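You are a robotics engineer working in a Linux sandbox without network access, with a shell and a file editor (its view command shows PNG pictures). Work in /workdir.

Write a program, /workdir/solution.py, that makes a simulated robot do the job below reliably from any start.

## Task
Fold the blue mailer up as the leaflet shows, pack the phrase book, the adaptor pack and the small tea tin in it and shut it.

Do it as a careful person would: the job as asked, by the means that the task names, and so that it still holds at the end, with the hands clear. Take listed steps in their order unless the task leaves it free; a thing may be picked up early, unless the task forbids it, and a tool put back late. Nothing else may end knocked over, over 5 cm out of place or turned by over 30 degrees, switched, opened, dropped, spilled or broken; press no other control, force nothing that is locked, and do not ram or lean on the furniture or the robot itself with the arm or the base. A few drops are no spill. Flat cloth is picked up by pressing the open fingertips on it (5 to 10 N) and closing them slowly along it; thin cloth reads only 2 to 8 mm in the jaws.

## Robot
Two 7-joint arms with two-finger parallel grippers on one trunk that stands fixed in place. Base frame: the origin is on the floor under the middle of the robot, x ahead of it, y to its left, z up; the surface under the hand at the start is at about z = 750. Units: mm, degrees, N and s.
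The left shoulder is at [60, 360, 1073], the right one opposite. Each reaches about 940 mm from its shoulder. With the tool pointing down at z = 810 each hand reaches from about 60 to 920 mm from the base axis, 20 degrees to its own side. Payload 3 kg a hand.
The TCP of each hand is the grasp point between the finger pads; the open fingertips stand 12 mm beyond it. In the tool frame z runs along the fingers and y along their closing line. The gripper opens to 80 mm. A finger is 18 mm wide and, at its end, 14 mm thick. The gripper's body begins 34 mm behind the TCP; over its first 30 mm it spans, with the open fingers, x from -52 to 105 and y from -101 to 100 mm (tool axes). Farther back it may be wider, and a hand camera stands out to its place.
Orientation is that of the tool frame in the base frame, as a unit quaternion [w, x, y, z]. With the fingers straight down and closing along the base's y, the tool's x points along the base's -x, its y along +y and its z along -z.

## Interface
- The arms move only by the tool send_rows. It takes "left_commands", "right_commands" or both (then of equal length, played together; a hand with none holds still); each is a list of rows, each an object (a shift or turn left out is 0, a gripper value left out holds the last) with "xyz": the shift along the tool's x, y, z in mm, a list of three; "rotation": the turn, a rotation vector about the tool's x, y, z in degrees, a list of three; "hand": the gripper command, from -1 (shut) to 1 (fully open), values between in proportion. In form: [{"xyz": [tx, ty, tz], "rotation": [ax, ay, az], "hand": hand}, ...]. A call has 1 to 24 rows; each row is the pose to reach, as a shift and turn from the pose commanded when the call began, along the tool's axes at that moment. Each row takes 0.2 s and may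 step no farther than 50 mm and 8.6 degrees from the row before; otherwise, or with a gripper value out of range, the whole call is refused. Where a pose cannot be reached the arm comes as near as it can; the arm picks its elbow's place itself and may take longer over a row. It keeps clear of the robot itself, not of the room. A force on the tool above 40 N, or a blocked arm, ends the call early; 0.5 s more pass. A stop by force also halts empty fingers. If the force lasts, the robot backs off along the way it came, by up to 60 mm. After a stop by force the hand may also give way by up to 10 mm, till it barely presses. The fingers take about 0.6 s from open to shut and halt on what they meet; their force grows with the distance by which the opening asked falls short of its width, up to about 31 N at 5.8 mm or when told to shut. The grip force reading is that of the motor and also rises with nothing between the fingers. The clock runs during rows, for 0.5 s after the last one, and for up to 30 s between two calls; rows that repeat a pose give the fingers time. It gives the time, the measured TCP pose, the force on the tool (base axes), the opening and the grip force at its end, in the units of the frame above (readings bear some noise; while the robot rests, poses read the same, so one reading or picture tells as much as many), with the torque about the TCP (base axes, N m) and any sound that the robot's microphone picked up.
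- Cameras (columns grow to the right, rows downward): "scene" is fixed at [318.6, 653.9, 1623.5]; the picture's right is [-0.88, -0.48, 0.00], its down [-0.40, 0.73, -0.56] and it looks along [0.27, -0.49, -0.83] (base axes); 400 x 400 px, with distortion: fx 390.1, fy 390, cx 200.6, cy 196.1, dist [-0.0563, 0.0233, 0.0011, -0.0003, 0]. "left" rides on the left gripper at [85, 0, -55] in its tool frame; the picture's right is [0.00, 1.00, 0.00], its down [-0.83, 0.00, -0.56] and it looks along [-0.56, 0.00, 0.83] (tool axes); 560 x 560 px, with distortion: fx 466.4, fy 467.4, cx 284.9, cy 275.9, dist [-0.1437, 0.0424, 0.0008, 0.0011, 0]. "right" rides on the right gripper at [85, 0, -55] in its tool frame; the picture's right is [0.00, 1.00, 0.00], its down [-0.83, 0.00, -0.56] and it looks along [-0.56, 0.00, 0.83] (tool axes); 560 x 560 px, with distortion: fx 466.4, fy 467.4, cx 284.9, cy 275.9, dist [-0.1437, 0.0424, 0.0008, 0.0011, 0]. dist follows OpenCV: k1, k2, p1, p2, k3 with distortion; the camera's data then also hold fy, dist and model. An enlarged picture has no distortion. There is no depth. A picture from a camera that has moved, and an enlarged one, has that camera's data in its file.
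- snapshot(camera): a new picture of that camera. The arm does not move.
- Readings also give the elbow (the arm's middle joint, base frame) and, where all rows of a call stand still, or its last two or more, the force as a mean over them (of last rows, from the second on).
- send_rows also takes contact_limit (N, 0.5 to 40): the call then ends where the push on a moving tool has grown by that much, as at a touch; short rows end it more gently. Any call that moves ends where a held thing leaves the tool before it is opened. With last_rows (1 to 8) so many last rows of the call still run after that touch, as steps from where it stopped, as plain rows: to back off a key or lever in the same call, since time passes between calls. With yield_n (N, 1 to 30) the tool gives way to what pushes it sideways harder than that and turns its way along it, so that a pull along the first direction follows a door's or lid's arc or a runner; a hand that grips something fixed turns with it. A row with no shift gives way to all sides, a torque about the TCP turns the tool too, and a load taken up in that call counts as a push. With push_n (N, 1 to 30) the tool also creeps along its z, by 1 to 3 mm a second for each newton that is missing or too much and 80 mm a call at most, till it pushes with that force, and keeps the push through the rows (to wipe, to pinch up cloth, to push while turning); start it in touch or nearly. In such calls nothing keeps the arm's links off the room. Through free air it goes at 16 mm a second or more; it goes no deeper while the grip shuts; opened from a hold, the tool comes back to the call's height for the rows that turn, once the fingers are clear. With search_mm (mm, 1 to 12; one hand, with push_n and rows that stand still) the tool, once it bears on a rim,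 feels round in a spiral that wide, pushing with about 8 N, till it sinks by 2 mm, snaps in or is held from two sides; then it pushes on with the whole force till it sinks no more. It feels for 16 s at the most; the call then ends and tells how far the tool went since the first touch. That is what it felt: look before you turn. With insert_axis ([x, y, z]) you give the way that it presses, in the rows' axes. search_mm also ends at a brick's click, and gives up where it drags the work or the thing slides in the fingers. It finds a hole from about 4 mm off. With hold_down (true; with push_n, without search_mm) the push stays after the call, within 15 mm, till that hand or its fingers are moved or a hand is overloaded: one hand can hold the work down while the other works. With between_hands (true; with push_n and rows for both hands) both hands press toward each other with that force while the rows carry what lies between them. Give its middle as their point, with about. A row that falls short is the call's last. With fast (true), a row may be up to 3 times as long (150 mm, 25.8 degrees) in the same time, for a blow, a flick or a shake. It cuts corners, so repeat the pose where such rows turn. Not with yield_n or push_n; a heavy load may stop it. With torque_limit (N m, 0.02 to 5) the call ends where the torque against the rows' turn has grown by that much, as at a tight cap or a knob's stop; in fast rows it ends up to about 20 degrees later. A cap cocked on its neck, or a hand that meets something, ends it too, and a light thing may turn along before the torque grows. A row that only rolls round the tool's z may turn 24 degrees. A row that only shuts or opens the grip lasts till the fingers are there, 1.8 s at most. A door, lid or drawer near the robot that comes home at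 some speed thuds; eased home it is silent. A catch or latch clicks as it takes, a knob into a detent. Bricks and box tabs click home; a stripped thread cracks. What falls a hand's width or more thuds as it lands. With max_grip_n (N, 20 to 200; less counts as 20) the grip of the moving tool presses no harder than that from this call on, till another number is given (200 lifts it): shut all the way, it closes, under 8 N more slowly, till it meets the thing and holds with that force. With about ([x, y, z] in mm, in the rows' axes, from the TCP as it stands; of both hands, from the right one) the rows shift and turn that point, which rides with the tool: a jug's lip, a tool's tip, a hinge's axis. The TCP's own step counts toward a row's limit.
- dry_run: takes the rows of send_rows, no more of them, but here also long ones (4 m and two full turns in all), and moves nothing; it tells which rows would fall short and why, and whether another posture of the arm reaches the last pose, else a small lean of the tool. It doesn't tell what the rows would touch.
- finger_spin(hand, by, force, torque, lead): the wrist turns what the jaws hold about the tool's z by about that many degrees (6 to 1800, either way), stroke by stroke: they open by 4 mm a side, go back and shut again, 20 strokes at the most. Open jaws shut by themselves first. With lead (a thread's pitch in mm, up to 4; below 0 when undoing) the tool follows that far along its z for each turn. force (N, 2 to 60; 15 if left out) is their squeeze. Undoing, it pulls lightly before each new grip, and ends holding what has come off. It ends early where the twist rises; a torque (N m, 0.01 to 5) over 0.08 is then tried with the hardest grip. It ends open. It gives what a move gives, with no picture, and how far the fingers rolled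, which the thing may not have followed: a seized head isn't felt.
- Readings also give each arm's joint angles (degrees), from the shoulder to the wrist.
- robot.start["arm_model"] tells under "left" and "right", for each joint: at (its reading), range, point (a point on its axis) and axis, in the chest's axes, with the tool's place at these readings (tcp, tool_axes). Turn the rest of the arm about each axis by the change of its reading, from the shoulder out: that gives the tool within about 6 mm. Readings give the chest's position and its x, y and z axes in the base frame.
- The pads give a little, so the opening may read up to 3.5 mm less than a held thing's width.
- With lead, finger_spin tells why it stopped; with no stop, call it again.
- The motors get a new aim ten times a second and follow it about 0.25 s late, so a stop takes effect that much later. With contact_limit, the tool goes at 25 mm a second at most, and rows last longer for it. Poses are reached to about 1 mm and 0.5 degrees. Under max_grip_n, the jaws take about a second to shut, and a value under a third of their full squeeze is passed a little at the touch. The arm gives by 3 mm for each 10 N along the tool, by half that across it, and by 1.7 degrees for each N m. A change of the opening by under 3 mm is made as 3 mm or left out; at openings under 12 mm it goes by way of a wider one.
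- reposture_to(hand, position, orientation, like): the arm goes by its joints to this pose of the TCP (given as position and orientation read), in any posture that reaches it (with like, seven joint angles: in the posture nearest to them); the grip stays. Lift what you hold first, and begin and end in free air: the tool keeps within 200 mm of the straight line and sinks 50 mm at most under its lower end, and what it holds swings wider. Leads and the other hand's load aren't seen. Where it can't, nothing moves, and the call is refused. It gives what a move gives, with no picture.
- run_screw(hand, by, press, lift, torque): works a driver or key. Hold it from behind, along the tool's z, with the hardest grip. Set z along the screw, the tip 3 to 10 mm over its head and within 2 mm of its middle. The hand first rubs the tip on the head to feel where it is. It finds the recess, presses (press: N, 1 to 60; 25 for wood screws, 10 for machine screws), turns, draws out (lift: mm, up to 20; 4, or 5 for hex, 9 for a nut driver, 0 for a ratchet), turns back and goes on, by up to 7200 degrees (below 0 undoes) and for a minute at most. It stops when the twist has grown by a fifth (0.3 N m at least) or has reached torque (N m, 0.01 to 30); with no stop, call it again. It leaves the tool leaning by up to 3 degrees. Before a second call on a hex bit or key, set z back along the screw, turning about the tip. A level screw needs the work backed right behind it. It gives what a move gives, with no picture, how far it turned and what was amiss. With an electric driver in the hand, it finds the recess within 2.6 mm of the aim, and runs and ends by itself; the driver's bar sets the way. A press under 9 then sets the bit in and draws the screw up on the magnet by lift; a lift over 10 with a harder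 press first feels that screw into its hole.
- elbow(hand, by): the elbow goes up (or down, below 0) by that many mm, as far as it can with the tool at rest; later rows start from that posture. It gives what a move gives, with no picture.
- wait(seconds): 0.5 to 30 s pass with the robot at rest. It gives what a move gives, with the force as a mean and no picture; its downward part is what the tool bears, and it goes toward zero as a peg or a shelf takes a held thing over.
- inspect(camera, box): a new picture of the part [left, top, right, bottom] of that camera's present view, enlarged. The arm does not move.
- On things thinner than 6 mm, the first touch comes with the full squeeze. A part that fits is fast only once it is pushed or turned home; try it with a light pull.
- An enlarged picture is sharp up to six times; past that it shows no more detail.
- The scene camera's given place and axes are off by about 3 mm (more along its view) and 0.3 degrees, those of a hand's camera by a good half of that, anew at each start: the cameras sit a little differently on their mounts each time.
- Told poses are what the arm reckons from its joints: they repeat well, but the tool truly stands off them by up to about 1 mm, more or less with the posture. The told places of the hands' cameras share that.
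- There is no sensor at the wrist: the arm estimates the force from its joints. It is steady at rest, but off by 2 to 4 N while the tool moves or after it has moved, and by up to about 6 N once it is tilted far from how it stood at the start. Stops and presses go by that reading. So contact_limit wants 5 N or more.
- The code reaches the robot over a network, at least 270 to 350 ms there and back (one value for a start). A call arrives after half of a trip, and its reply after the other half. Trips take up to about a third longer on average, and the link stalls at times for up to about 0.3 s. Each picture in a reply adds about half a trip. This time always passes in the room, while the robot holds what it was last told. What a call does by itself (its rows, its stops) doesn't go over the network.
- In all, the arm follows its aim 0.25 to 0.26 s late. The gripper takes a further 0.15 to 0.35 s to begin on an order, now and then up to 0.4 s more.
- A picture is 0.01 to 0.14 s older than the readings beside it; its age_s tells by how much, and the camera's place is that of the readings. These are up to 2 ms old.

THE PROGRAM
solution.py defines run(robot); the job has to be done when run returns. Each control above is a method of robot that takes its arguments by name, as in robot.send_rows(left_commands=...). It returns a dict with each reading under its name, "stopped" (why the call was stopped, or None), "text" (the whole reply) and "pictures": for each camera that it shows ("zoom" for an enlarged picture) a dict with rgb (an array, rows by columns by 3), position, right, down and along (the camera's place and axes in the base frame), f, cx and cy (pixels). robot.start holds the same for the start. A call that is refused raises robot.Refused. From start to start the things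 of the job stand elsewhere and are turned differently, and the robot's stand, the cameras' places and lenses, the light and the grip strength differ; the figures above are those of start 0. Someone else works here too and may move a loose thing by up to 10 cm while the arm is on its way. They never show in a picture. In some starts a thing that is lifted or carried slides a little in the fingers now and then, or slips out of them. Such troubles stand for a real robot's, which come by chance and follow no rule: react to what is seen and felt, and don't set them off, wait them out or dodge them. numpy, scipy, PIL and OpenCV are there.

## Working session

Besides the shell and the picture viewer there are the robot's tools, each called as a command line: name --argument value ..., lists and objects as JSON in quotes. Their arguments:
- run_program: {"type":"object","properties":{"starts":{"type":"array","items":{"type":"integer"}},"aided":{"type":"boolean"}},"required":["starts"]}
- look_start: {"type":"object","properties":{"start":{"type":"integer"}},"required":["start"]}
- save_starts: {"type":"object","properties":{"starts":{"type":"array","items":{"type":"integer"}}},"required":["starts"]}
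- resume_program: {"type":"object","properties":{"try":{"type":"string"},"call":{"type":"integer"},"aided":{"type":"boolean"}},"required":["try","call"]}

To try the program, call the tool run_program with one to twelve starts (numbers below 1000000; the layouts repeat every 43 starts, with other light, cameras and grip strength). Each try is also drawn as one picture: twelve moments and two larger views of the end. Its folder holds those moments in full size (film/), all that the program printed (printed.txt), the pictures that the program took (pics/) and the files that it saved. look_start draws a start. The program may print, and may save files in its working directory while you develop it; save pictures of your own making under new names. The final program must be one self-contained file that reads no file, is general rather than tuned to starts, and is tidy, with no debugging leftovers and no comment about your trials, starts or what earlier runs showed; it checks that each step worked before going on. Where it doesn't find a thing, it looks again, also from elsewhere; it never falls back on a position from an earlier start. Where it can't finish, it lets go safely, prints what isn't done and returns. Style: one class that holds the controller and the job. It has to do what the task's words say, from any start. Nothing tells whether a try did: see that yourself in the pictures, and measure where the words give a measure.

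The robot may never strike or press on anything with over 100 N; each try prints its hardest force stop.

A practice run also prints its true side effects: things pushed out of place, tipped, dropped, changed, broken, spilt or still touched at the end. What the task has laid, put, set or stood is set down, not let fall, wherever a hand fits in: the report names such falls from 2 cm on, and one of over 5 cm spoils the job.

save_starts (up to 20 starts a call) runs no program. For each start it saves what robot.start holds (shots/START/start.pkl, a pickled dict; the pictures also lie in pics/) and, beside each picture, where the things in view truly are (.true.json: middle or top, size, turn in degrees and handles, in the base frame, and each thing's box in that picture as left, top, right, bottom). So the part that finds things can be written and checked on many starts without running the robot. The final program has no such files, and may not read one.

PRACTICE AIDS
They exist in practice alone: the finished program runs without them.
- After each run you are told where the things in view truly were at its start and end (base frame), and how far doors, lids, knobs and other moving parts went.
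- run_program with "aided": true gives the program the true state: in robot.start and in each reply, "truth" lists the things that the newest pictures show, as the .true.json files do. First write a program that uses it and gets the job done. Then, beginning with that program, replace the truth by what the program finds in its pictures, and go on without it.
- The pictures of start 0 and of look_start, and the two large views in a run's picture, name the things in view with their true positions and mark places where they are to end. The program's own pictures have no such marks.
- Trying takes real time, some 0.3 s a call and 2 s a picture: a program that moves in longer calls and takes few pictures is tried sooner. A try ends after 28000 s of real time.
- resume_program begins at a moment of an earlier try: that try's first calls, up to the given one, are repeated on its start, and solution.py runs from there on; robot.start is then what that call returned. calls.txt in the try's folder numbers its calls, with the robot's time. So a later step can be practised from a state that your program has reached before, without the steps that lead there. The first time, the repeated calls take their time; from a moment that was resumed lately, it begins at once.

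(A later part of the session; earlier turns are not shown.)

```bash
cd /workdir && cat src/e_*.py src/f_*.py
```

```text
    # ------------------------------------------------------------------ holding the mailer

    def let_go(self, hand, anyhow=False):
        """End a hold: take the load off, open the jaws and back out along the fingers."""
        if self.holding[hand] or anyhow:
            self.holding[hand] = None
            pose = self.measured(hand)
            if pose.p[2] < TABLE + 230:
                self.move(hand, pose._replace(width=None), step=3)
                if self.reading[f'{hand}_grasp_force'] > 3:
                    self.grip(hand, min(pose.width + 22, 80))
                self.hover(hand, self.drawn_back(pose._replace(width=None), 75), step=20)

    def on_floor(self, x, y, height, camera, lean):
        """One fingertip at a height over the flat card; the other one stays clear of it."""
        R = aim(camera, lean, 10)
        corner = min(((5, s * (15 + FINGER), 8) for s in (1, -1)), key=lambda point: (R @ point)[2])
        return self.at((x, y, CARD + 4 + height), R, corner, 30)

    def drag(self):
        """Slide the flat blank toward the work place: aside under one fingertip, then round under two."""
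        start = dict(self.state)
        shift = vec(self.work_x - start['x'], WORK_Y - start['y'])
        distance = np.linalg.norm(shift)
        if distance > 70:
            turn, spots = 0, {'left': vec(0, 60)}
        else:
            turn = np.clip(-start['yaw'], -70, 70)
            across = polar(90 - start['yaw'] - turn / 2)
            spots = {hand: vec(0, 10) - 115 * s * across for hand, s in SIDES.items()}

        def poses(*heights):
            return {hand: [self.on_floor(*spot, height, -90 * SIDES[hand] - self.state['yaw'], 15)
                           for height in heights] for hand, spot in spots.items()}

        for hand, way in poses(100, 12).items():
            self.hover(hand, *way)
        self.move_both(poses(3, -1, -4), step=3)
        ways = {hand: [] for hand in spots}
        for f in sweep(0, 1, int(max(distance / 15, abs(turn) / 5)) + 2):
            self.state.update(x=start['x'] + shift[0] * f, y=start['y'] + shift[1] * f,
                              yaw=start['yaw'] + turn * f)
            for hand, way in poses(-4).items():
                ways[hand] += way
        self.move_both({hand: ways[hand] + way for hand, way in poses(-4, 30, 100).items()})
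        self.park('right')
        self.find_blank()

    def pin(self, hand, x, y, lean, force, focus=(0, 20, 0)):
        """Hold the floor down with one fingertip, and see with the other hand that it is the floor."""
        if self.holding[hand] == ('floor', x, y):
            return

        def pose(height):
            return self.on_floor(x, y, height, -90 * SIDES[hand], lean)

        if self.holding[hand]:
            self.move(hand, self.drawn_back(self.measured(hand), 12))
        else:
            self.move(hand, pose(110))
        self.holding[hand] = 'floor', x, y
        self.hover(hand, pose(12), step=25)
        unloaded = self.reading[f'{hand}_wrist_force'][2]
        self.move(hand, pose(3), pose(-1), pose(-3), pose(-5), step=6)
        give = self.measured(hand).p[2] - self.target[hand].p[2]
        stiffness = np.clip((self.reading[f'{hand}_wrist_force'][2] - unloaded) / max(give, 0.1), 1.8, 3.5)
        self.move(hand, pose(give - 5 - force / stiffness), step=3)
        self.look(OTHER[hand], focus=focus)
        if np.linalg.norm((pose(0).p - self.measured(hand).p)[:2]) > 15:
            raise RuntimeError('the mailer is not where the finger holds it')

    def on_front_wall(self, x, angle, lean, reach=48):
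        R = rotation(X * (90 - angle)) @ aim(0 if x > 0 else 180, lean)
        return self.at(vec(x, -56.5, HALF) + reach * rising(180 - angle), R, TCP)

    def clamp(self, hand, x, lean):
        """Pinch the front wall, stand it upright and bear down on it."""
        if self.holding[hand] == ('front', x):
            return
        self.let_go(hand)
        angle = self.state['front']
        self.move(hand, self.on_front_wall(x, angle, lean, 130), width=30)
        self.reading = self.robot.elbow(hand=hand, by=300)
        self.hover(hand, self.on_front_wall(x, angle, lean, 80))
        self.holding[hand] = 'front', x
        self.move(hand, self.on_front_wall(x, angle, lean), step=12)
        self.pinch(hand, 'front wall')
        self.state['front'] = max(angle, 88)
        upright = self.on_front_wall(x, self.state['front'], lean)
        self.move(hand, upright, self.shifted(upright, 0, 0, -4), step=2)

    def hold_back_wall(self):
        """Pinch the flat right ear of the back wall, stand the wall upright and bear down."""
        if self.holding['right'] == 'back':
            return
        self.let_go('right')
        angle = self.state['back']
        tilt = min(90 - angle, 15)

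        def pose(angle, tilt, shift=(0, 0, 0), width=None):
            return self.at(vec(128, 56.5, HALF) + 30 * rising(angle) + shift,
                           rotation(-X * tilt) @ aim(0, 25), TCP, width)

        self.hover('right', pose(angle, 0, (60, -60, 110), 50), pose(angle, 0, (45, -12, 20)))
        self.holding['right'] = 'back'
        self.move('right', pose(angle, 0, (0, -12, 0)), pose(angle, tilt, width=20), step=15)
        self.pinch('right', 'back ear')
        self.move('right', pose((angle + 90) / 2, tilt / 2, (0, 0, -1)), pose(90, 0, (0, 0, -2)),
                  pose(90, 0, (0, 0, -6)), step=2.5)
        self.expect({'back': 90, 'front': 84})

    def turn_round(self):
        """Turn the mailer by its front wall till its sides face the hands."""
        self.park('left')
        self.clamp('right', 45, 16)
        start, way = dict(self.state), []
        goal = {'x': self.work_x, 'y': WORK_Y, 'yaw': -90}
        for f in (1 - cos(sweep(0, 180, 24))) / 2:
            self.state.update({key: start[key] + (goal[key] - start[key]) * f for key in goal})
            way.append(self.shifted(self.on_front_wall(45, self.state['front'], 16), 0, 0, -0.5))
        self.move('right', way[0], step=2)
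        self.move('right', *way[1:])
        self.let_go('right')
        self.expect({'front': 85, 'back': 80})
        self.look('left', 'right')

    # ------------------------------------------------------------------ walls

    def point(self, panel, x, y):
        """Where a point of the flat blank is now, in the mailer's frame."""
        R, t = (part[list(PANELS).index(panel)] for part in self.frames({**self.state, 'x': 0, 'y': 0, 'yaw': 0}))
        return R @ vec(x, y, HALF) + t - TABLE * Z

    def lift_edge(self, hand, root, out, R, face, width, arc):
        """Lift a flat flap by the friction of a finger's outer face, pressed against its edge.

        The arc lists the face's reach from the root and its height; it starts inside the edge.
        """
        def pose(reach, height):
            return self.at(root + out * reach + Z * height, R, face, width)

        def height():
            p, axes, _ = self.measured(hand)
            return (p + axes @ vec(*face))[2] - TABLE

        beside = arc[0][0] + 15
        self.hover(hand, pose(beside + 30, 110), pose(beside, 40), pose(beside, 8))
        self.move(hand, pose(beside, 2), pose(beside, -1.5), step=1.5)
        level = height() + 0.7
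        asked = level
        for _ in range(3):
            self.move(hand, pose(beside - 3, asked))
            if abs(level - height()) < 0.35:
                break
            asked += level - height()
        self.move(hand, pose(arc[0][0], asked), step=3)
        self.move(hand, *(pose(reach, asked + rise) for reach, rise in arc[1:]))
        self.wait(1)
        return pose

    def lift_front(self):
        self.pin('left', -25, 12, 22, 20)
        arc = [(51 * cos(a), 51 * sin(a) + min(a / 10, 1) * 1.5) for a in np.linspace(0, 60, 16)]
        pose = self.lift_edge('right', vec(-25, -56.5, 0), -Y, aim(180, 0, 1.5), (0, 32 + FINGER, 12), 64, arc)
        self.expect({'front': 26})
        self.move('right', pose(36, 56), pose(66, 66), pose(90, 120))
        self.look('right')

    def fold_front(self):
        """Push the lifted front wall over far enough that it springs back to nearly upright."""
        self.pin('left', -25, 12, 22, 20)
        R = aim(-90, 22)

        def pose(angle):
            contact = vec(45, -56.5, HALF) + (57 if angle < 68 else 43) * rising(180 - angle)
            contact += 1.5 * rising(270 - angle)
            pose = self.at(contact, R, (-8.5, 0, np.interp(angle, (68, 135), (9, 11))))
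            room = (pose.p + pose.R @ vec(9, 0, 12))[2] - TABLE - 3
            return self.drawn_back(pose, -min(12, room)) if angle < 68 else pose

        first = min(self.state['front'] - 4, 60)
        self.hover('right', self.shifted(pose(first), 0, -40, 80), self.shifted(pose(first), 0, -15, 25), width=0)
        self.expect({'front': 78})
        self.move('right', self.shifted(pose(first), 0, -10, 0), *map(pose, np.linspace(first, 137, 24)))
        self.wait(3)
        self.move('right', *map(pose, np.linspace(130, 70, 5)), self.at((45, -120, 100), R))
        self.look('right')

    def pin_for_back(self, y):
        if self.holding['left']:
            self.let_go('left')
            self.move('left', self.viewpoint(self.at((0, 140, 0), np.eye(3), TCP).p, 90))
        self.pin('right', 0, y, 10, 22, focus=(0, 140, 0))

    def lift_lid(self):
        """Lift the far edge of the tuck, so that the jaws can get round it."""
        self.pin_for_back(-5)
        arc = []
        for lid in np.linspace(0, 42, 20):
            back, tuck = min(lid * 0.5, 4), min(lid * 0.37, 9)
            edge = 59 * polar(back) + LID_LENGTH * polar(back + lid) + 53 * polar(back + lid + tuck)
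            arc.append(edge * (1 - 5 / np.linalg.norm(edge)))
        pose = self.lift_edge('left', 56.5 * Y, Y, aim(180, 0, -1.5), (0, -FINGER, 12), 0, arc)
        self.expect({'lid': 19})
        self.move('left', *(pose(*arc[i]) for i in (16, 13, 11, 8)), pose(255, 70), pose(260, 130))
        self.look('left', focus=(0, 140, 0))

    def pull_back_wall(self):
        """Pinch the tuck and pull lid and back wall up by it, kept taut."""
        self.pin_for_back(-5)
        edge = self.point('tuck', 0, 278)

        def pose(point, slope, width=None):
            return self.at(point, aim(180, 0, 90 - slope) @ rotation(Y * 15), TCP, width)

        def taut(angle, slope):
            return pose(vec(0, 56.5, HALF) + 168 * rising(angle) + 40 * rising(slope), slope)

        self.hover('left', pose(edge + 110 * rising(55), 48), pose(edge + 45 * rising(45), 48, 36))
        self.move('left', pose(edge + 4 * rising(135) - 14 * rising(45), 48), step=15)
        self.pinch('left', 'tuck')
        self.expect({'back': 37, 'lid': 19, 'tuck': -14})
        self.move('left', taut(14, 48), taut(30, 30), taut(45, 32), step=12)
        self.move('left', taut(55, 38), taut(65, 45), taut(75, 52), taut(87, 58), step=15)
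        self.wait(2)
        self.move('left', taut(75, 52), taut(65, 48), taut(55, 45), step=20)
        self.grip('left', 24)
        self.move('left', self.drawn_back(self.target['left'], 70))
        self.look('left', focus=(0, 140, 0))

    def behind_wall(self, end, y, z):
        """Shut fingers, leaning outward, with their tip at a point outside the front or back wall."""
        return self.at((0, end * y, z), aim(90 * end, 35), (-8.5, 0, 11), 0)

    def fold_back(self):
        """Reach under the lid and push the back wall over."""
        self.pin_for_back(-33)

        def pose(angle):
            contact = vec(56.5, HALF) + 59 * polar(angle) + HALF * polar(angle - 90) - 10 * polar(max(angle, 55))
            return self.behind_wall(1, *contact)

        first = min(self.state['back'], 70) - 2
        self.hover('left', self.behind_wall(1, 300, 150), self.behind_wall(1, 270, 35))
        self.expect({'back': 72, 'lid': -13, 'tuck': -14})
        self.move('left', self.behind_wall(1, 125, 26), pose(first), step=15)
        self.move('left', *map(pose, sweep(first, 138, 22)))
        self.wait(3)
        self.move('left', *map(pose, (125, 110, 95, 80)), self.behind_wall(1, 110, 45), step=20)
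        self.move('left', self.behind_wall(1, 220, 45), self.behind_wall(1, 280, 170))
        self.let_go('right')
        self.look('left', 'right', focus=(0, 70, 0))

    def set_walls(self):
        """Squeeze front and back wall far over between the hands, so that both stay upright."""
        def pose(end, angle, shift=(0, 0)):
            return self.behind_wall(end, *(vec(56.5, HALF) + 46 * polar(angle) + HALF * polar(angle - 90) + shift))

        def both(angles):
            return {'left': [pose(1, a) for a in angles], 'right': [pose(-1, a) for a in angles]}

        self.hover('right', pose(-1, 70, (30, 70)), pose(-1, 70, (15, 0)))
        self.hover('left', self.behind_wall(1, 280, 170), self.behind_wall(1, 220, 45), pose(1, 60, (30, 0)))
        self.expect({'front': 85, 'back': 83, 'lid': -14})
        self.move_both(both((68, 75, 82, 90, 98, 106, 114, 120, 125, 130, 134, 138, 140.5, 143, 145.5, 148)), step=12)
        self.wait(8)
        self.move_both(both((135, 120, 105, 95, 85, 70)))
        self.move_both({'left': [self.behind_wall(1, 220, 45), self.behind_wall(1, 280, 170)],
                        'right': [pose(-1, 70, (30, 10)), pose(-1, 70, (60, 100))]})
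        self.look('left', 'right', focus=(0, 70, 0))

    # ------------------------------------------------------------------ ears and side walls

    def clamp_against(self, hand):
        """Let the other hand hold the box, on its own side, while this one works."""
        other = OTHER[hand]
        if self.holding[other] != ('front', 65 * SIDES[other]):
            self.let_go(other)
            self.let_go(hand)
            self.look('left', 'right')
            self.clamp(other, 65 * SIDES[other], 25 if other == 'right' else 28)
            self.look(hand)

    def fold_ear(self, hand, wall):
        """Sweep an ear round, well past square, with one finger."""
        self.clamp_against(hand)
        s, back, slope = SIDES[hand], wall == 'back', self.state[wall]
        end = 1 if back else -1
        up, inward = vec(0, end * cos(slope), sin(slope)), vec(0, -end * sin(slope), cos(slope))

        def pose(angle, shift=(0, 0, 0)):
            along, push = s * X * cos(angle) + inward * sin(angle), inward * cos(angle) - s * X * sin(angle)
            if back:
                R = aim(-90 + s * np.interp(angle, (0, 100), (90, 0)), np.interp(angle, (0, 40, 100), (28, 22, 12)),
                        s * np.interp(angle, (0, 40, 90), (4, 0, -13)))
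                width, reach = np.interp(angle, (0, 70), (60, 22)), np.interp(angle, (0, 60), (42, 38))
                finger, size = (0, -s * (width + FINGER) / 2, 8), (8, FINGER / 2, 4)
            else:
                R, width, reach, finger, size = aim(-90, 0, -s * 13), 0, 38, (0, 0, 8), (8, FINGER, 4)
            contact = vec(s * 90, end * 56.5, HALF) + 28 * up + reach * along + shift
            return self.at(contact - push * (HALF + abs(R.T @ push) @ size), R, finger, width)

        if back:
            self.hover(hand, pose(-14, (s * 70, -30, 90)), pose(-14, (s * 45, 0, 20)))
        else:
            self.hover(hand, pose(-14, (0, 0, 90)), pose(-14, (0, 0, 50)))
        self.move(hand, pose(-14), step=15)
        self.expect({f'{hand} {wall} ear': 86})
        self.move(hand, *map(pose, sweep(-14, 141, 16)))
        self.wait(6)
        self.move(hand, *map(pose, sweep(141, 70, 5)), pose(70, (0, -10, 50)), pose(70, (s * 20, -20, 110)))
        self.look(hand)

    def lift_side(self, hand):
        """Curl the flat side up by its outer edge, so that a finger fits under it."""
        self.clamp_against(hand)
        s, arc = SIDES[hand], []
        for curl in [*np.linspace(0, 30, 9), *sweep(30, 70, 8)]:
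            wall = min(curl * 0.4, 8)
            edge = 59 * polar(wall) + 7 * polar(wall + curl / 2) + 56 * polar(wall + curl)
            arc.append(edge * (1 - 4 / np.linalg.norm(edge)))
        pose = self.lift_edge(hand, s * 93 * X, s * X, aim(-90, 0, -s * 1.5), (0, s * FINGER, 12), 0, arc)
        self.expect({f'{hand} top': 25})
        self.heard = ''
        self.move(hand, *(pose(*arc[i]) for i in (13, 10, 7)), pose(147, 45), pose(150, 110))
        self.look(hand)

    def at_side(self, hand, x, z, tilt, tip, width):
        """Jaws across a side wall, leaning outward; a point of their closing line lies at x and z."""
        s = SIDES[hand]
        return self.at((s * x, -5, z), aim(-90, 0, -s * tilt), (0, s * tip, 12), width)

    def raise_side(self, hand):
        """Push the outer wall upright by the inner one and lay that over the ears."""
        def under(wall, curl, width, reach=44):
            x, z = (vec(93, HALF) + 59 * polar(wall) + 7 * polar(wall + curl / 2) + 56 * polar(wall + curl)
                    + HALF * polar(wall + curl - 90) - (56 - reach) * polar(max(wall + curl, 75)))
            return self.at_side(hand, x, max(z, 3 + (2 * FINGER + width) * sin(15)), 15, width / 2 + FINGER, width)

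        s, wall = SIDES[hand], np.clip(self.state[f'{hand} wall'], 0, 39)
        curl = self.state[f'{hand} top'] + self.state[f'{hand} inner']
        self.expect({f'{hand} wall': 50, f'{hand} top': 53, f'{hand} inner': 44 * (curl > 70)})
        if curl > 70:
            self.hover(hand, self.at_side(hand, 165, 150, 15, -31, 62), self.at_side(hand, 160, 75, 30, -31, 62))
            self.move(hand, *(self.at_side(hand, *station, -31, 62)
                              for station in ((150, 36, 30), (133, 42, 25), (125, 47, 18))), step=6)
            return
        first = under(wall, min(curl, 45), 0)
        self.hover(hand, self.shifted(first, s * 25, 0, 90), self.shifted(first, s * 14, 0, 15))
        self.move(hand, self.shifted(first, s * 14, 0, 0), first, step=10)
        self.move(hand, *(under(a, np.interp(a, (wall, 40), (min(curl, 45), 45)), 0) for a in sweep(wall, 50, 7)),
                  *(under(a, 45, 10 * i) for i, a in enumerate(sweep(50, 90, 6))))
        self.move(hand, under(90, 50, 56, 36), *(under(90, a, 62, 36) for a in (56, 64, 72, 80, 85)))

    def lock_side(self, hand):
        """Roll a side over its ears, pinch it together and press its tabs into the slots."""
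        def astride(x, z, tilt, width):
            return self.at_side(hand, x, z, tilt, -width / 2, width)

        def upright(z, tilt=0):
            return self.at_side(hand, 89.7, z, tilt, 0, None)

        if hand == 'left':
            self.hold_back_wall()
            self.look(hand)
        else:
            self.clamp_against(hand)
        stood = self.state[f'{hand} wall'] > 78
        if stood:
            self.hover(hand, upright(130), upright(75), width=44)
        else:
            self.raise_side(hand)
            self.move(hand, *(astride(x, 48, 15, width) for x, width in
                              ((122, 57), (117, 52), (112, 47), (107, 42), (102, 38), (99, 34))))
            self.expect({f'{hand} inner': 44})
            self.move(hand, astride(96, 42, 15, 32), step=3)
        self.move(hand, astride(95, 30, 10, 30), astride(95, 21, 5, 26), astride(95, 21, 0, 18), upright(21), step=5)
        self.grip(hand, 0)
        # The tabs drag on the floor; rocking the jaws lets the inner wall ride up till it is flat.
        for _ in range(7):
            if self.reading[f'{hand}_width'] < 11.5:
                break
            self.move(hand, *(upright(21, tilt) for tilt in (3, 6, 9, 9, 6, 3, 0, 0)))
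        if self.grip(hand, 0, force=20) > 11.5:
            raise RuntimeError(f'the {hand} side does not close')
        self.expect({f'{hand} {part}': 90 for part in SIDE_PARTS})
        self.move(hand, upright(9), step=1.5)
        self.move(hand, upright(20), step=3)
        self.grip(hand, 24)
        self.move(hand, upright(72))
        self.grip(hand, 0)
        self.move(hand, upright(62), upright(52), step=2)
        self.move(hand, upright(120))
        self.look(hand)
        if self.state[f'{hand} wall'] > 78 and ('click' in self.heard or stood):
            self.locked.add(hand)
            self.state.update({f'{hand} {part}': 90 for part in SIDE_PARTS}, front=89, back=90)
```

```bash
cd /workdir && cat src/h_*.py src/y_*.py src/z_*.py tmp/mk.py
```

```text
    # ------------------------------------------------------------------ packing

    def spot(self, name, view, centre, half, foot):
        """Place and turn of a gift whose top shows in a square of the view, or None."""
        gift, lit = GIFTS[name], np.isin(range(3), GIFTS[name].channels)
        tint = np.maximum(view.rgb[..., lit].min(axis=2) - view.rgb[..., ~lit].max(axis=2, initial=0), 0)
        tint = np.float64(self.top_view(view, tint * view.known, centre, half + 55, foot + gift.height))
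        tint = cv2.GaussianBlur(tint, (0, 0), 1)
        grid, best = np.dstack(np.mgrid[-55:56, -55:56]), (0.62, None)

        def mean(image, weights):
            return cv2.filter2D(image, -1, weights / area.sum())[55:-55, 55:-55]

        for yaw in range(0, 360, 9 if half > 100 else 4) if gift.pattern[0][3] else [0]:
            x, y = np.moveaxis(grid @ rotation(Z * yaw)[:2, :2], -1, 0)
            area, shades = np.zeros(x.shape), np.full(x.shape, float(gift.pattern[0][4]))
            for x0, y0, wide, long, shade in gift.pattern:
                depth = np.minimum(wide - abs(x - x0), long - abs(y - y0)) if long else wide - np.hypot(x - x0, y - y0)
                shades += (shade - shades) * np.clip(depth + 0.5, 0, 1)
                area[depth > 0] = 1
            shades = cv2.GaussianBlur(shades, (0, 0), 1)
            shades = (shades - shades[area > 0].mean()) / shades[area > 0].std() * area
            match = mean(tint, shades) / np.sqrt(mean(tint ** 2, area) - mean(tint, area) ** 2 + 0.03 ** 2)
            peak = np.unravel_index(np.argmax(match), match.shape)
            if match[peak] > best[0]:
                best = match[peak], vec(*(vec(*centre[:2]) + peak - half), yaw)
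        return best[1]

    def find_gift(self, name):
        """Look for a gift on the right of the table, then on the way to the mailer and round it."""
        x, y = self.state['x'], self.state['y']
        for centre, lean in (((600, -280), -15), ((x, y - 110), -25), ((470, -330), -25), ((760, -330), -5),
                             ((x + 150, y - 200), -15), ((x - 20, y), -25)):
            self.move('right', self.viewpoint(vec(*centre, TABLE), 180, lean, 430))
            self.unwind('right')
            place = self.spot(name, self.picture('right'), centre, 250, TRAY)
            if place is not None:
                return place
        raise RuntimeError(f'the {name} is not in sight')

    def in_mailer(self, place):
        origin, heading = self.place()
        return place is not None and (abs((place[:2] - origin[:2]) @ heading[:2, :2]) < (80, 50)).all()

    def pick(self, name, place):
        """Take a gift across its width, after a last look from just above it."""
        gift, round_gift = GIFTS[name], not GIFTS[name].pattern[0][3]

        def pose(height):
            camera = 180 if round_gift else (place[2] - 25) % 180 + 115
            return Pose(vec(*place[:2], TRAY + 16 + height), aim(camera))

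        for _ in range(4):
            self.hover('right', pose(100), width=80)
            last, place = place, self.spot(name, self.picture('right'), place, 100, TRAY)
            if place is None:
                raise RuntimeError(f'the {name} is no longer there')
            if np.linalg.norm((place - last)[:2]) < 20:
                break
        self.hover('right', pose(28), width=gift.width + 22)
        if self.feel('right', pose(0)) > 6:
            raise RuntimeError(f'the fingers came down on something at the {name}')
        self.taken_at = pose(0)
        self.grip('right', 0, force=20)
        self.holding['right'] = name
        self.move('right', pose(32), step=12)
        self.check_hold(name)

    def check_hold(self, name):
        if abs(self.reading['right_width'] + 1 - GIFTS[name].width) > 5:
            raise RuntimeError(f'the {name} is not in the jaws')

    def set_down(self, pose):
        """Lower what the right hand holds till it stands, let it go and back out."""
        if self.feel('right', pose) > 30:
            raise RuntimeError('the gift has landed on an edge')
        self.holding['right'] = None
        self.grip('right', self.reading['right_width'] + 9)
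        self.hover('right', self.drawn_back(self.target['right']._replace(width=None), 100), step=15)

    def put_back(self):
        """Return a gift that is still in the jaws to where it was taken."""
        pose = self.measured('right')
        if pose.width > 20:
            height = max(pose.p[2], TABLE + 110) if pose.p[2] > TRAY + 60 or self.in_mailer(pose.p) else TRAY + 50
            self.move('right', Pose(vec(*pose.p[:2], height), pose.R),
                      Pose(vec(*self.taken_at.p[:2], height), self.taken_at.R))
            self.set_down(self.drawn_back(self.taken_at, -3))
        self.holding['right'] = None

    def stow(self, name):
        """Carry a gift low to the mailer, set it down in its slot and see where it lies."""
        gift = GIFTS[name]
        x, z, tilt = gift.slot
        level, tilted, foot = aim(-90), aim(-90, 0, tilt), vec(0, 0, 16)
        self.move('right', self.at((230, -25, 38), level, foot), step=30)
        self.check_hold(name)
        self.look('left')
        self.move('right', self.at((170, -20, 78), level, foot), self.at((x, -8, 78), level, foot),
                  self.at((x, -4, 72), tilted, foot), step=30)
        self.check_hold(name)
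        self.set_down(self.at((x, -4, z - 1 + gift.width / 2 * abs(sin(tilt))), tilted, foot))
        slot = self.at((x, -4, z), level, TCP).p
        place = self.spot(name, self.picture('right'), slot, 70, slot[2])
        self.move('right', self.at((200, -30, 130), level))
        return place

    def pack(self, name):
        self.let_go('right')
        self.look('left')
        place = self.find_gift(name)
        if not self.in_mailer(place):
            self.pick(name, place)
            place = self.stow(name)
        if self.in_mailer(place):
            self.packed.add(name)

    # ------------------------------------------------------------------ the job

    def back_off(self):
        """After trouble: free both hands, whatever they touch."""
        for hand in SIDES:
            for _ in range(2):
                try:
                    self.settle(hand)
                    if self.holding[hand] in GIFTS:
                        self.put_back()
                    self.let_go(hand, anyhow=True)
                    pose = self.measured(hand)
                    self.move(hand, Pose(vec(*pose.p[:2], max(pose.p[2], TABLE + 200)), pose.R))
                    self.park(hand)
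                    break
                except (RuntimeError, self.robot.Refused):
                    continue

    def ensure(self, goal, done, step, tries=4):
        """Repeat a step till its result shows; tell whether it did."""
        for _ in range(tries):
            try:
                if self.troubled:
                    self.troubled = False
                    self.back_off()
                    self.look_again()
                if done():
                    return True
                step()
            except (RuntimeError, self.robot.Refused) as trouble:
                print(f'{goal}: {trouble}')
                self.troubled = True
        return not self.troubled and done()

    def look_again(self):
        if any(self.state[key] for key in JOINTS):
            self.unsure = self.loose_joints()
            self.look('left', 'right')
        else:
            self.find_blank()

    def goals(self):
        """The job in its order: each goal, how to tell that it is reached, and the step toward it."""
        angle = self.state

        def at_work_place():
            return np.hypot(angle['x'] - self.work_x, angle['y'] - WORK_Y) < 14 and abs(angle['yaw']) < 6

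        def survey():
            self.park('right')
            self.find_blank()
            self.choose_work_place()

        yield 'find the blank', lambda: self.work_x is not None, survey
        yield 'bring the blank to the work place', at_work_place, self.drag, 12
        yield 'check the cameras', lambda: self.mount_doubt < 1, self.calibrate
        yield 'lift the front wall', lambda: angle['front'] > 15, self.lift_front
        yield 'fold the front wall', lambda: angle['front'] > 60, self.fold_front
        yield 'lift the lid', lambda: self.point('tuck', 0, 278)[2] > 35, self.lift_lid
        yield 'pull the back wall up', lambda: angle['back'] > 25, self.pull_back_wall
        yield 'fold the back wall', lambda: angle['back'] > 58, self.fold_back
        yield 'stand both walls upright', lambda: angle['front'] > 82, self.set_walls
        yield 'turn the mailer', lambda: abs(angle['yaw'] + 90) < 8, self.turn_round
        for hand, walls in (('left', ('front', 'back')), ('right', ('back', 'front'))):
            for wall in walls:
                yield (f'fold the {hand} {wall} ear', lambda: angle[f'{hand} {wall} ear'] > 65,
                       lambda: self.fold_ear(hand, wall))
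            yield (f'lift the {hand} side', lambda: self.point(f'{hand} inner', 215 * SIDES[hand], 0)[2] > 14,
                   lambda: self.lift_side(hand))
            yield f'lock the {hand} side', lambda: hand in self.locked, lambda: self.lock_side(hand)
        for hand in ('right', 'left'):
            yield f'fold the {hand} wing', lambda: angle[f'{hand} wing'] > 48, lambda: self.roll_wing(hand)
        yield 'fold the tuck', lambda: angle['tuck'] > 55, self.roll_tuck
        for name in GIFTS:
            yield f'pack the {name}', lambda: name in self.packed, lambda: self.pack(name), 8
        yield ('set the wings', lambda: min(angle['left wing'], angle['right wing']) > 87 and angle['lid'] > 8,
               self.set_wings)
        yield 'shut the lid', lambda: angle['lid'] > 85, self.shut

    def run(self):
        for goal in self.goals():
            if not self.ensure(*goal):
                print(f'Not done: could not {goal[0]}, nor do what follows it.')
                break
        else:
            print('The mailer is folded, packed and shut.')
        self.back_off()


def run(robot):
    MailerJob(robot).run()


# ---------------------------------------------------------------------- development only
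import pickle, sys, time, copy
SHORT = {'front': 'fw', 'back': 'bw', 'lid': 'l', 'tuck': 'tf', **{f'{h} {a}': h[0] + b for h in SIDES for a, b in (
    ('front ear', 'fe'), ('back ear', 'be'), ('wall', 'ow'), ('top', 'wt'), ('inner', 'iw'), ('wing', 'lw'))}}
LONG = {v: k for k, v in SHORT.items()}
RESUME = None
UNTIL = None
HOOK = None


class Spy:
    def __init__(s, robot):
        s.r, s.start, s.Refused, s.n, s.T, s.job, s.pics = robot, robot.start, robot.Refused, 0, {}, None, {}
        s.f = open('dev.txt', 'w'); s.t = 0; s.now = {}; s.track = []

    def log(s, *a):
        print(*a, file=s.f, flush=True)

    def truth(s, r):
        s.now = {}
        for t in r.get('truth') or []:
            n = t['name']
            if n == 'blue mailer': s.now.update(x=t['centre'][0], y=t['centre'][1], yaw=t['yaw'], z=t['centre'][2] - 751, tilt=t['tilt'])
            elif 'now' in t and n.startswith('blue mailer '): s.now[LONG[''.join(w[0] for w in n.split()[2:])]] = t['now']
            elif n in ('phrase book', 'adaptor pack', 'small tea tin', 'gift tray'): s.now[n] = t
        s.T.update(s.now)

    def __getattr__(s, k):
        def call(**kw):
            f, chain = sys._getframe(1), []
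            while f and f.f_code.co_name not in ('ensure', 'run'):
                if f.f_code.co_name not in ('move', 'move_both', 'hover', '<lambda>', '<listcomp>'):
                    chain.append(f'{f.f_code.co_name}:{f.f_lineno}')
                f = f.f_back
            s.n += 1
            try:
                r = getattr(s.r, k)(**kw)
            except s.Refused as e:
                s.log(s.n, 'REFUSED', '<'.join(chain[:2]), e); raise
            s.truth(r); j = s.job
            if k == 'snapshot':
                s.pics[kw['camera']] = dict(pic=r['pictures'][kw['camera']], reading={a: b for a, b in j.reading.items() if a not in ('pictures', 'truth')}, truth=dict(s.T), n=s.n)
                pickle.dump({**s.pics[kw['camera']], 'hand': kw['camera'], 'state': dict(j.state), 'unsure': set(j.unsure), 'chain': chain, 'doubt': j.mount_doubt, 'locked': set(j.locked)}, open(f'pic{s.n:03d}.pkl', 'wb'))
                return r
            s.t = r['time_s']; M = rotation(Z * j.state['yaw']); g = lambda v: ','.join('%.0f' % x for x in v); out = []
            for h in SIDES:
                rows = kw.get(h + '_commands'); F = M.T @ vec(*r[h + '_wrist_force'])
                if rows:
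                    e = vec(*r[h + '_position']) - (j.target[h].p + j.target[h].R @ vec(*rows[-1]['xyz']))
                    out.append(f"{h[0].upper()}{len(rows)} e{g(M.T @ e)} F{g(F)} w{r[h + '_width']:.1f} g{r[h + '_grasp_force']:.0f}")
                elif np.linalg.norm(F) > 4: out.append(f'{h[0]}F{g(F)}')
            T = s.now
            tr = ''
            if 'x' in T: tr = g([*(M.T @ vec(T['x'] - j.state['x'], T['y'] - j.state['y'], T['z'])), (T['yaw'] - j.state['yaw'] + 180) % 360 - 180, T['tilt']])
            tr += ' ' + ' '.join(f'{SHORT[a]}={T[a]:.0f}' for a in JOINTS if abs(T.get(a, 0)) > 1.5 and not (a.split()[0] in j.locked and not a.endswith('wing')))
            if k in ('reposture_to', 'elbow'): out.append(g(j.reading[kw['hand'] + '_joint angles']) + ' > ' + g(r[kw['hand'] + '_joint angles']))
            extra = [l[:160] for l in r['text'].split('\n') if 'heard' in l or 'short by' in l]
            s.log(s.n, f'{s.t:.0f}s', '<'.join(chain[:2]), k if k != 'send_rows' else '', *out, '|', tr, *extra, *(['STOP', r['stopped'][:150]] if r['stopped'] else []))
            s.track.append(dict(n=s.n, chain=chain, vars=j.kept(), goal=j.goal, T=dict(s.T), state=dict(j.state), reading={a: b for a, b in r.items() if a not in ('pictures', 'truth', 'text')}))
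            return r
        return call


class Dev(MailerJob):
    KEEP = ('state', 'unsure', 'mount_doubt', 'holding', 'locked', 'work_x', 'troubled', 'target', 'packed', 'taken_at')

    def __init__(s, robot):
        spy = Spy(robot); super().__init__(spy); spy.job = s; s.marks = {}; spy.truth(robot.start)
        if RESUME:
            for k, v in RESUME['vars'].items():
                if k == 'target': v = {h: Pose(np.array(p[0]), np.array(p[1]), p[2]) for h, p in v.items()}
                setattr(s, k, v)
            spy.n = RESUME['n']; spy.T.update(RESUME['T'])
            if 'left_position' not in s.reading: s.reading = robot.wait(seconds=0.5); spy.n += 1

    def fit(s, views, start, *a, **k):
        t0 = time.process_time(); state, share = super().fit(views, start, *a, **k); T = s.robot.T
        if 'x' in T:
            d = rotation(Z * T['yaw']).T @ vec(state['x'] - T['x'], state['y'] - T['y'], 0)
            err = '%.1f,%.1f,%.1f ' % (d[0], d[1], (state['yaw'] - T['yaw'] + 180) % 360 - 180)
            err += ' '.join(f'{SHORT[a]}={state[a]:.0f}/{T.get(a, np.nan):.0f}' for a in JOINTS if a in s.unsure or abs(state[a] - T.get(a, state[a])) > 2.5)
        else: err = '%.0f,%.0f,%.0f ' % (state['x'], state['y'], state['yaw']) + ' '.join(f'{SHORT[a]}={state[a]:.0f}' for a in JOINTS if abs(state[a]) > 1)
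        s.robot.log(f'   FIT {s.robot.n} {"".join(v.hand[0] for v in views)} share {share:.2f} {err} ({time.process_time() - t0:.1f}s)')
        return state, share

    def spot(s, name, view, centre, half, foot):
        p = super().spot(name, view, centre, half, foot); t = s.robot.now.get(name)
        s.robot.log(f'   SPOT {s.robot.n} {name}', None if p is None else np.round(p).tolist(), t and (t['centre'], t['yaw'], t.get('tilt')))
        return p

    def goals(s):
        skip = RESUME and RESUME['goal']
        for goal in super().goals():
            if skip and goal[0] != skip: continue
            skip = None
            if goal[0] == UNTIL: s.save(goal[0]); raise SystemExit
            def step(goal=goal):
                s.save(goal[0]); s.robot.log('##', goal[0], 'after call', s.robot.n, *(','.join('%.0f' % v for v in s.reading[h + '_joint angles']) for h in SIDES)); goal[2]()
            yield (goal[0], goal[1], step, *goal[3:])

    goal = None

    def kept(s):
        v = {k: copy.deepcopy(getattr(s, k)) for k in s.KEEP if hasattr(s, k)}
        v['target'] = {h: (p.p.tolist(), p.R.tolist(), p.width) for h, p in v['target'].items()}
        v['taken_at'] = None
        return v

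    def save(s, goal):
        s.goal = goal
        s.marks[s.robot.n] = dict(goal=goal, n=s.robot.n, vars=s.kept(), T=dict(s.robot.T))
        pickle.dump(s.marks, open('marks.pkl', 'wb'))


def run(robot):
    job = Dev(robot)
    try:
        HOOK(job) if HOOK else job.run()
    except SystemExit:
        pass
    finally:
        pickle.dump(job.robot.track, open('track.pkl', 'wb'))
        print('calls', job.robot.n, 'time', job.robot.t)
"""mk.py [final] [from=RUN:call|RUN:goal-substring] [until=goal] [hook=file] -> solution.py"""
import sys,glob,pickle,numpy as np
np.set_printoptions(legacy='1.25') if np.__version__[0]=='2' else None
kw=dict((a.split('=',1)+[''])[:2] for a in sys.argv[1:])
src=''.join(open(f).read() for f in sorted(glob.glob('/workdir/src/[a-y]_*.py')))
if 'final' not in kw:
    dev=open('/workdir/src/z_dev.py').read()
    if 'from' in kw:
        run,key=kw['from'].split(':'); d=glob.glob(f'/workdir/runs/{int(run):03d}_*')[0]; M=pickle.load(open(d+'/marks.pkl','rb'))
        if key.isdigit() and int(key) not in M:   # any call: the targets are those of the call after it
            tr=pickle.load(open(d+'/track.pkl','rb')); i=max(i for i,t in enumerate(tr) if t['n']<=int(key)); t=tr[min(i+1,len(tr)-1)]
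            M[int(key)]=dict(goal=t['goal'],n=int(key),vars=t['vars'],T=tr[i]['T'])
        m=M[int(key)] if key.isdigit() else next(v for v in M.values() if key in v['goal'])
        if 'goal' in kw: m['goal']=kw['goal']
        dev=dev.replace('RESUME = None',f'RESUME = pickle.loads({pickle.dumps(m)!r})'); print('resume',d.split('/')[-1],'call',m['n'],m['goal'])
    if 'until' in kw: dev=dev.replace('UNTIL = None',f'UNTIL = {kw["until"]!r}')
    if 'hook' in kw: dev=dev.replace('HOOK = None',open(kw['hook']).read())
    src+=dev
open('/workdir/solution.py','w').write(src); compile(src,'s','exec')
```

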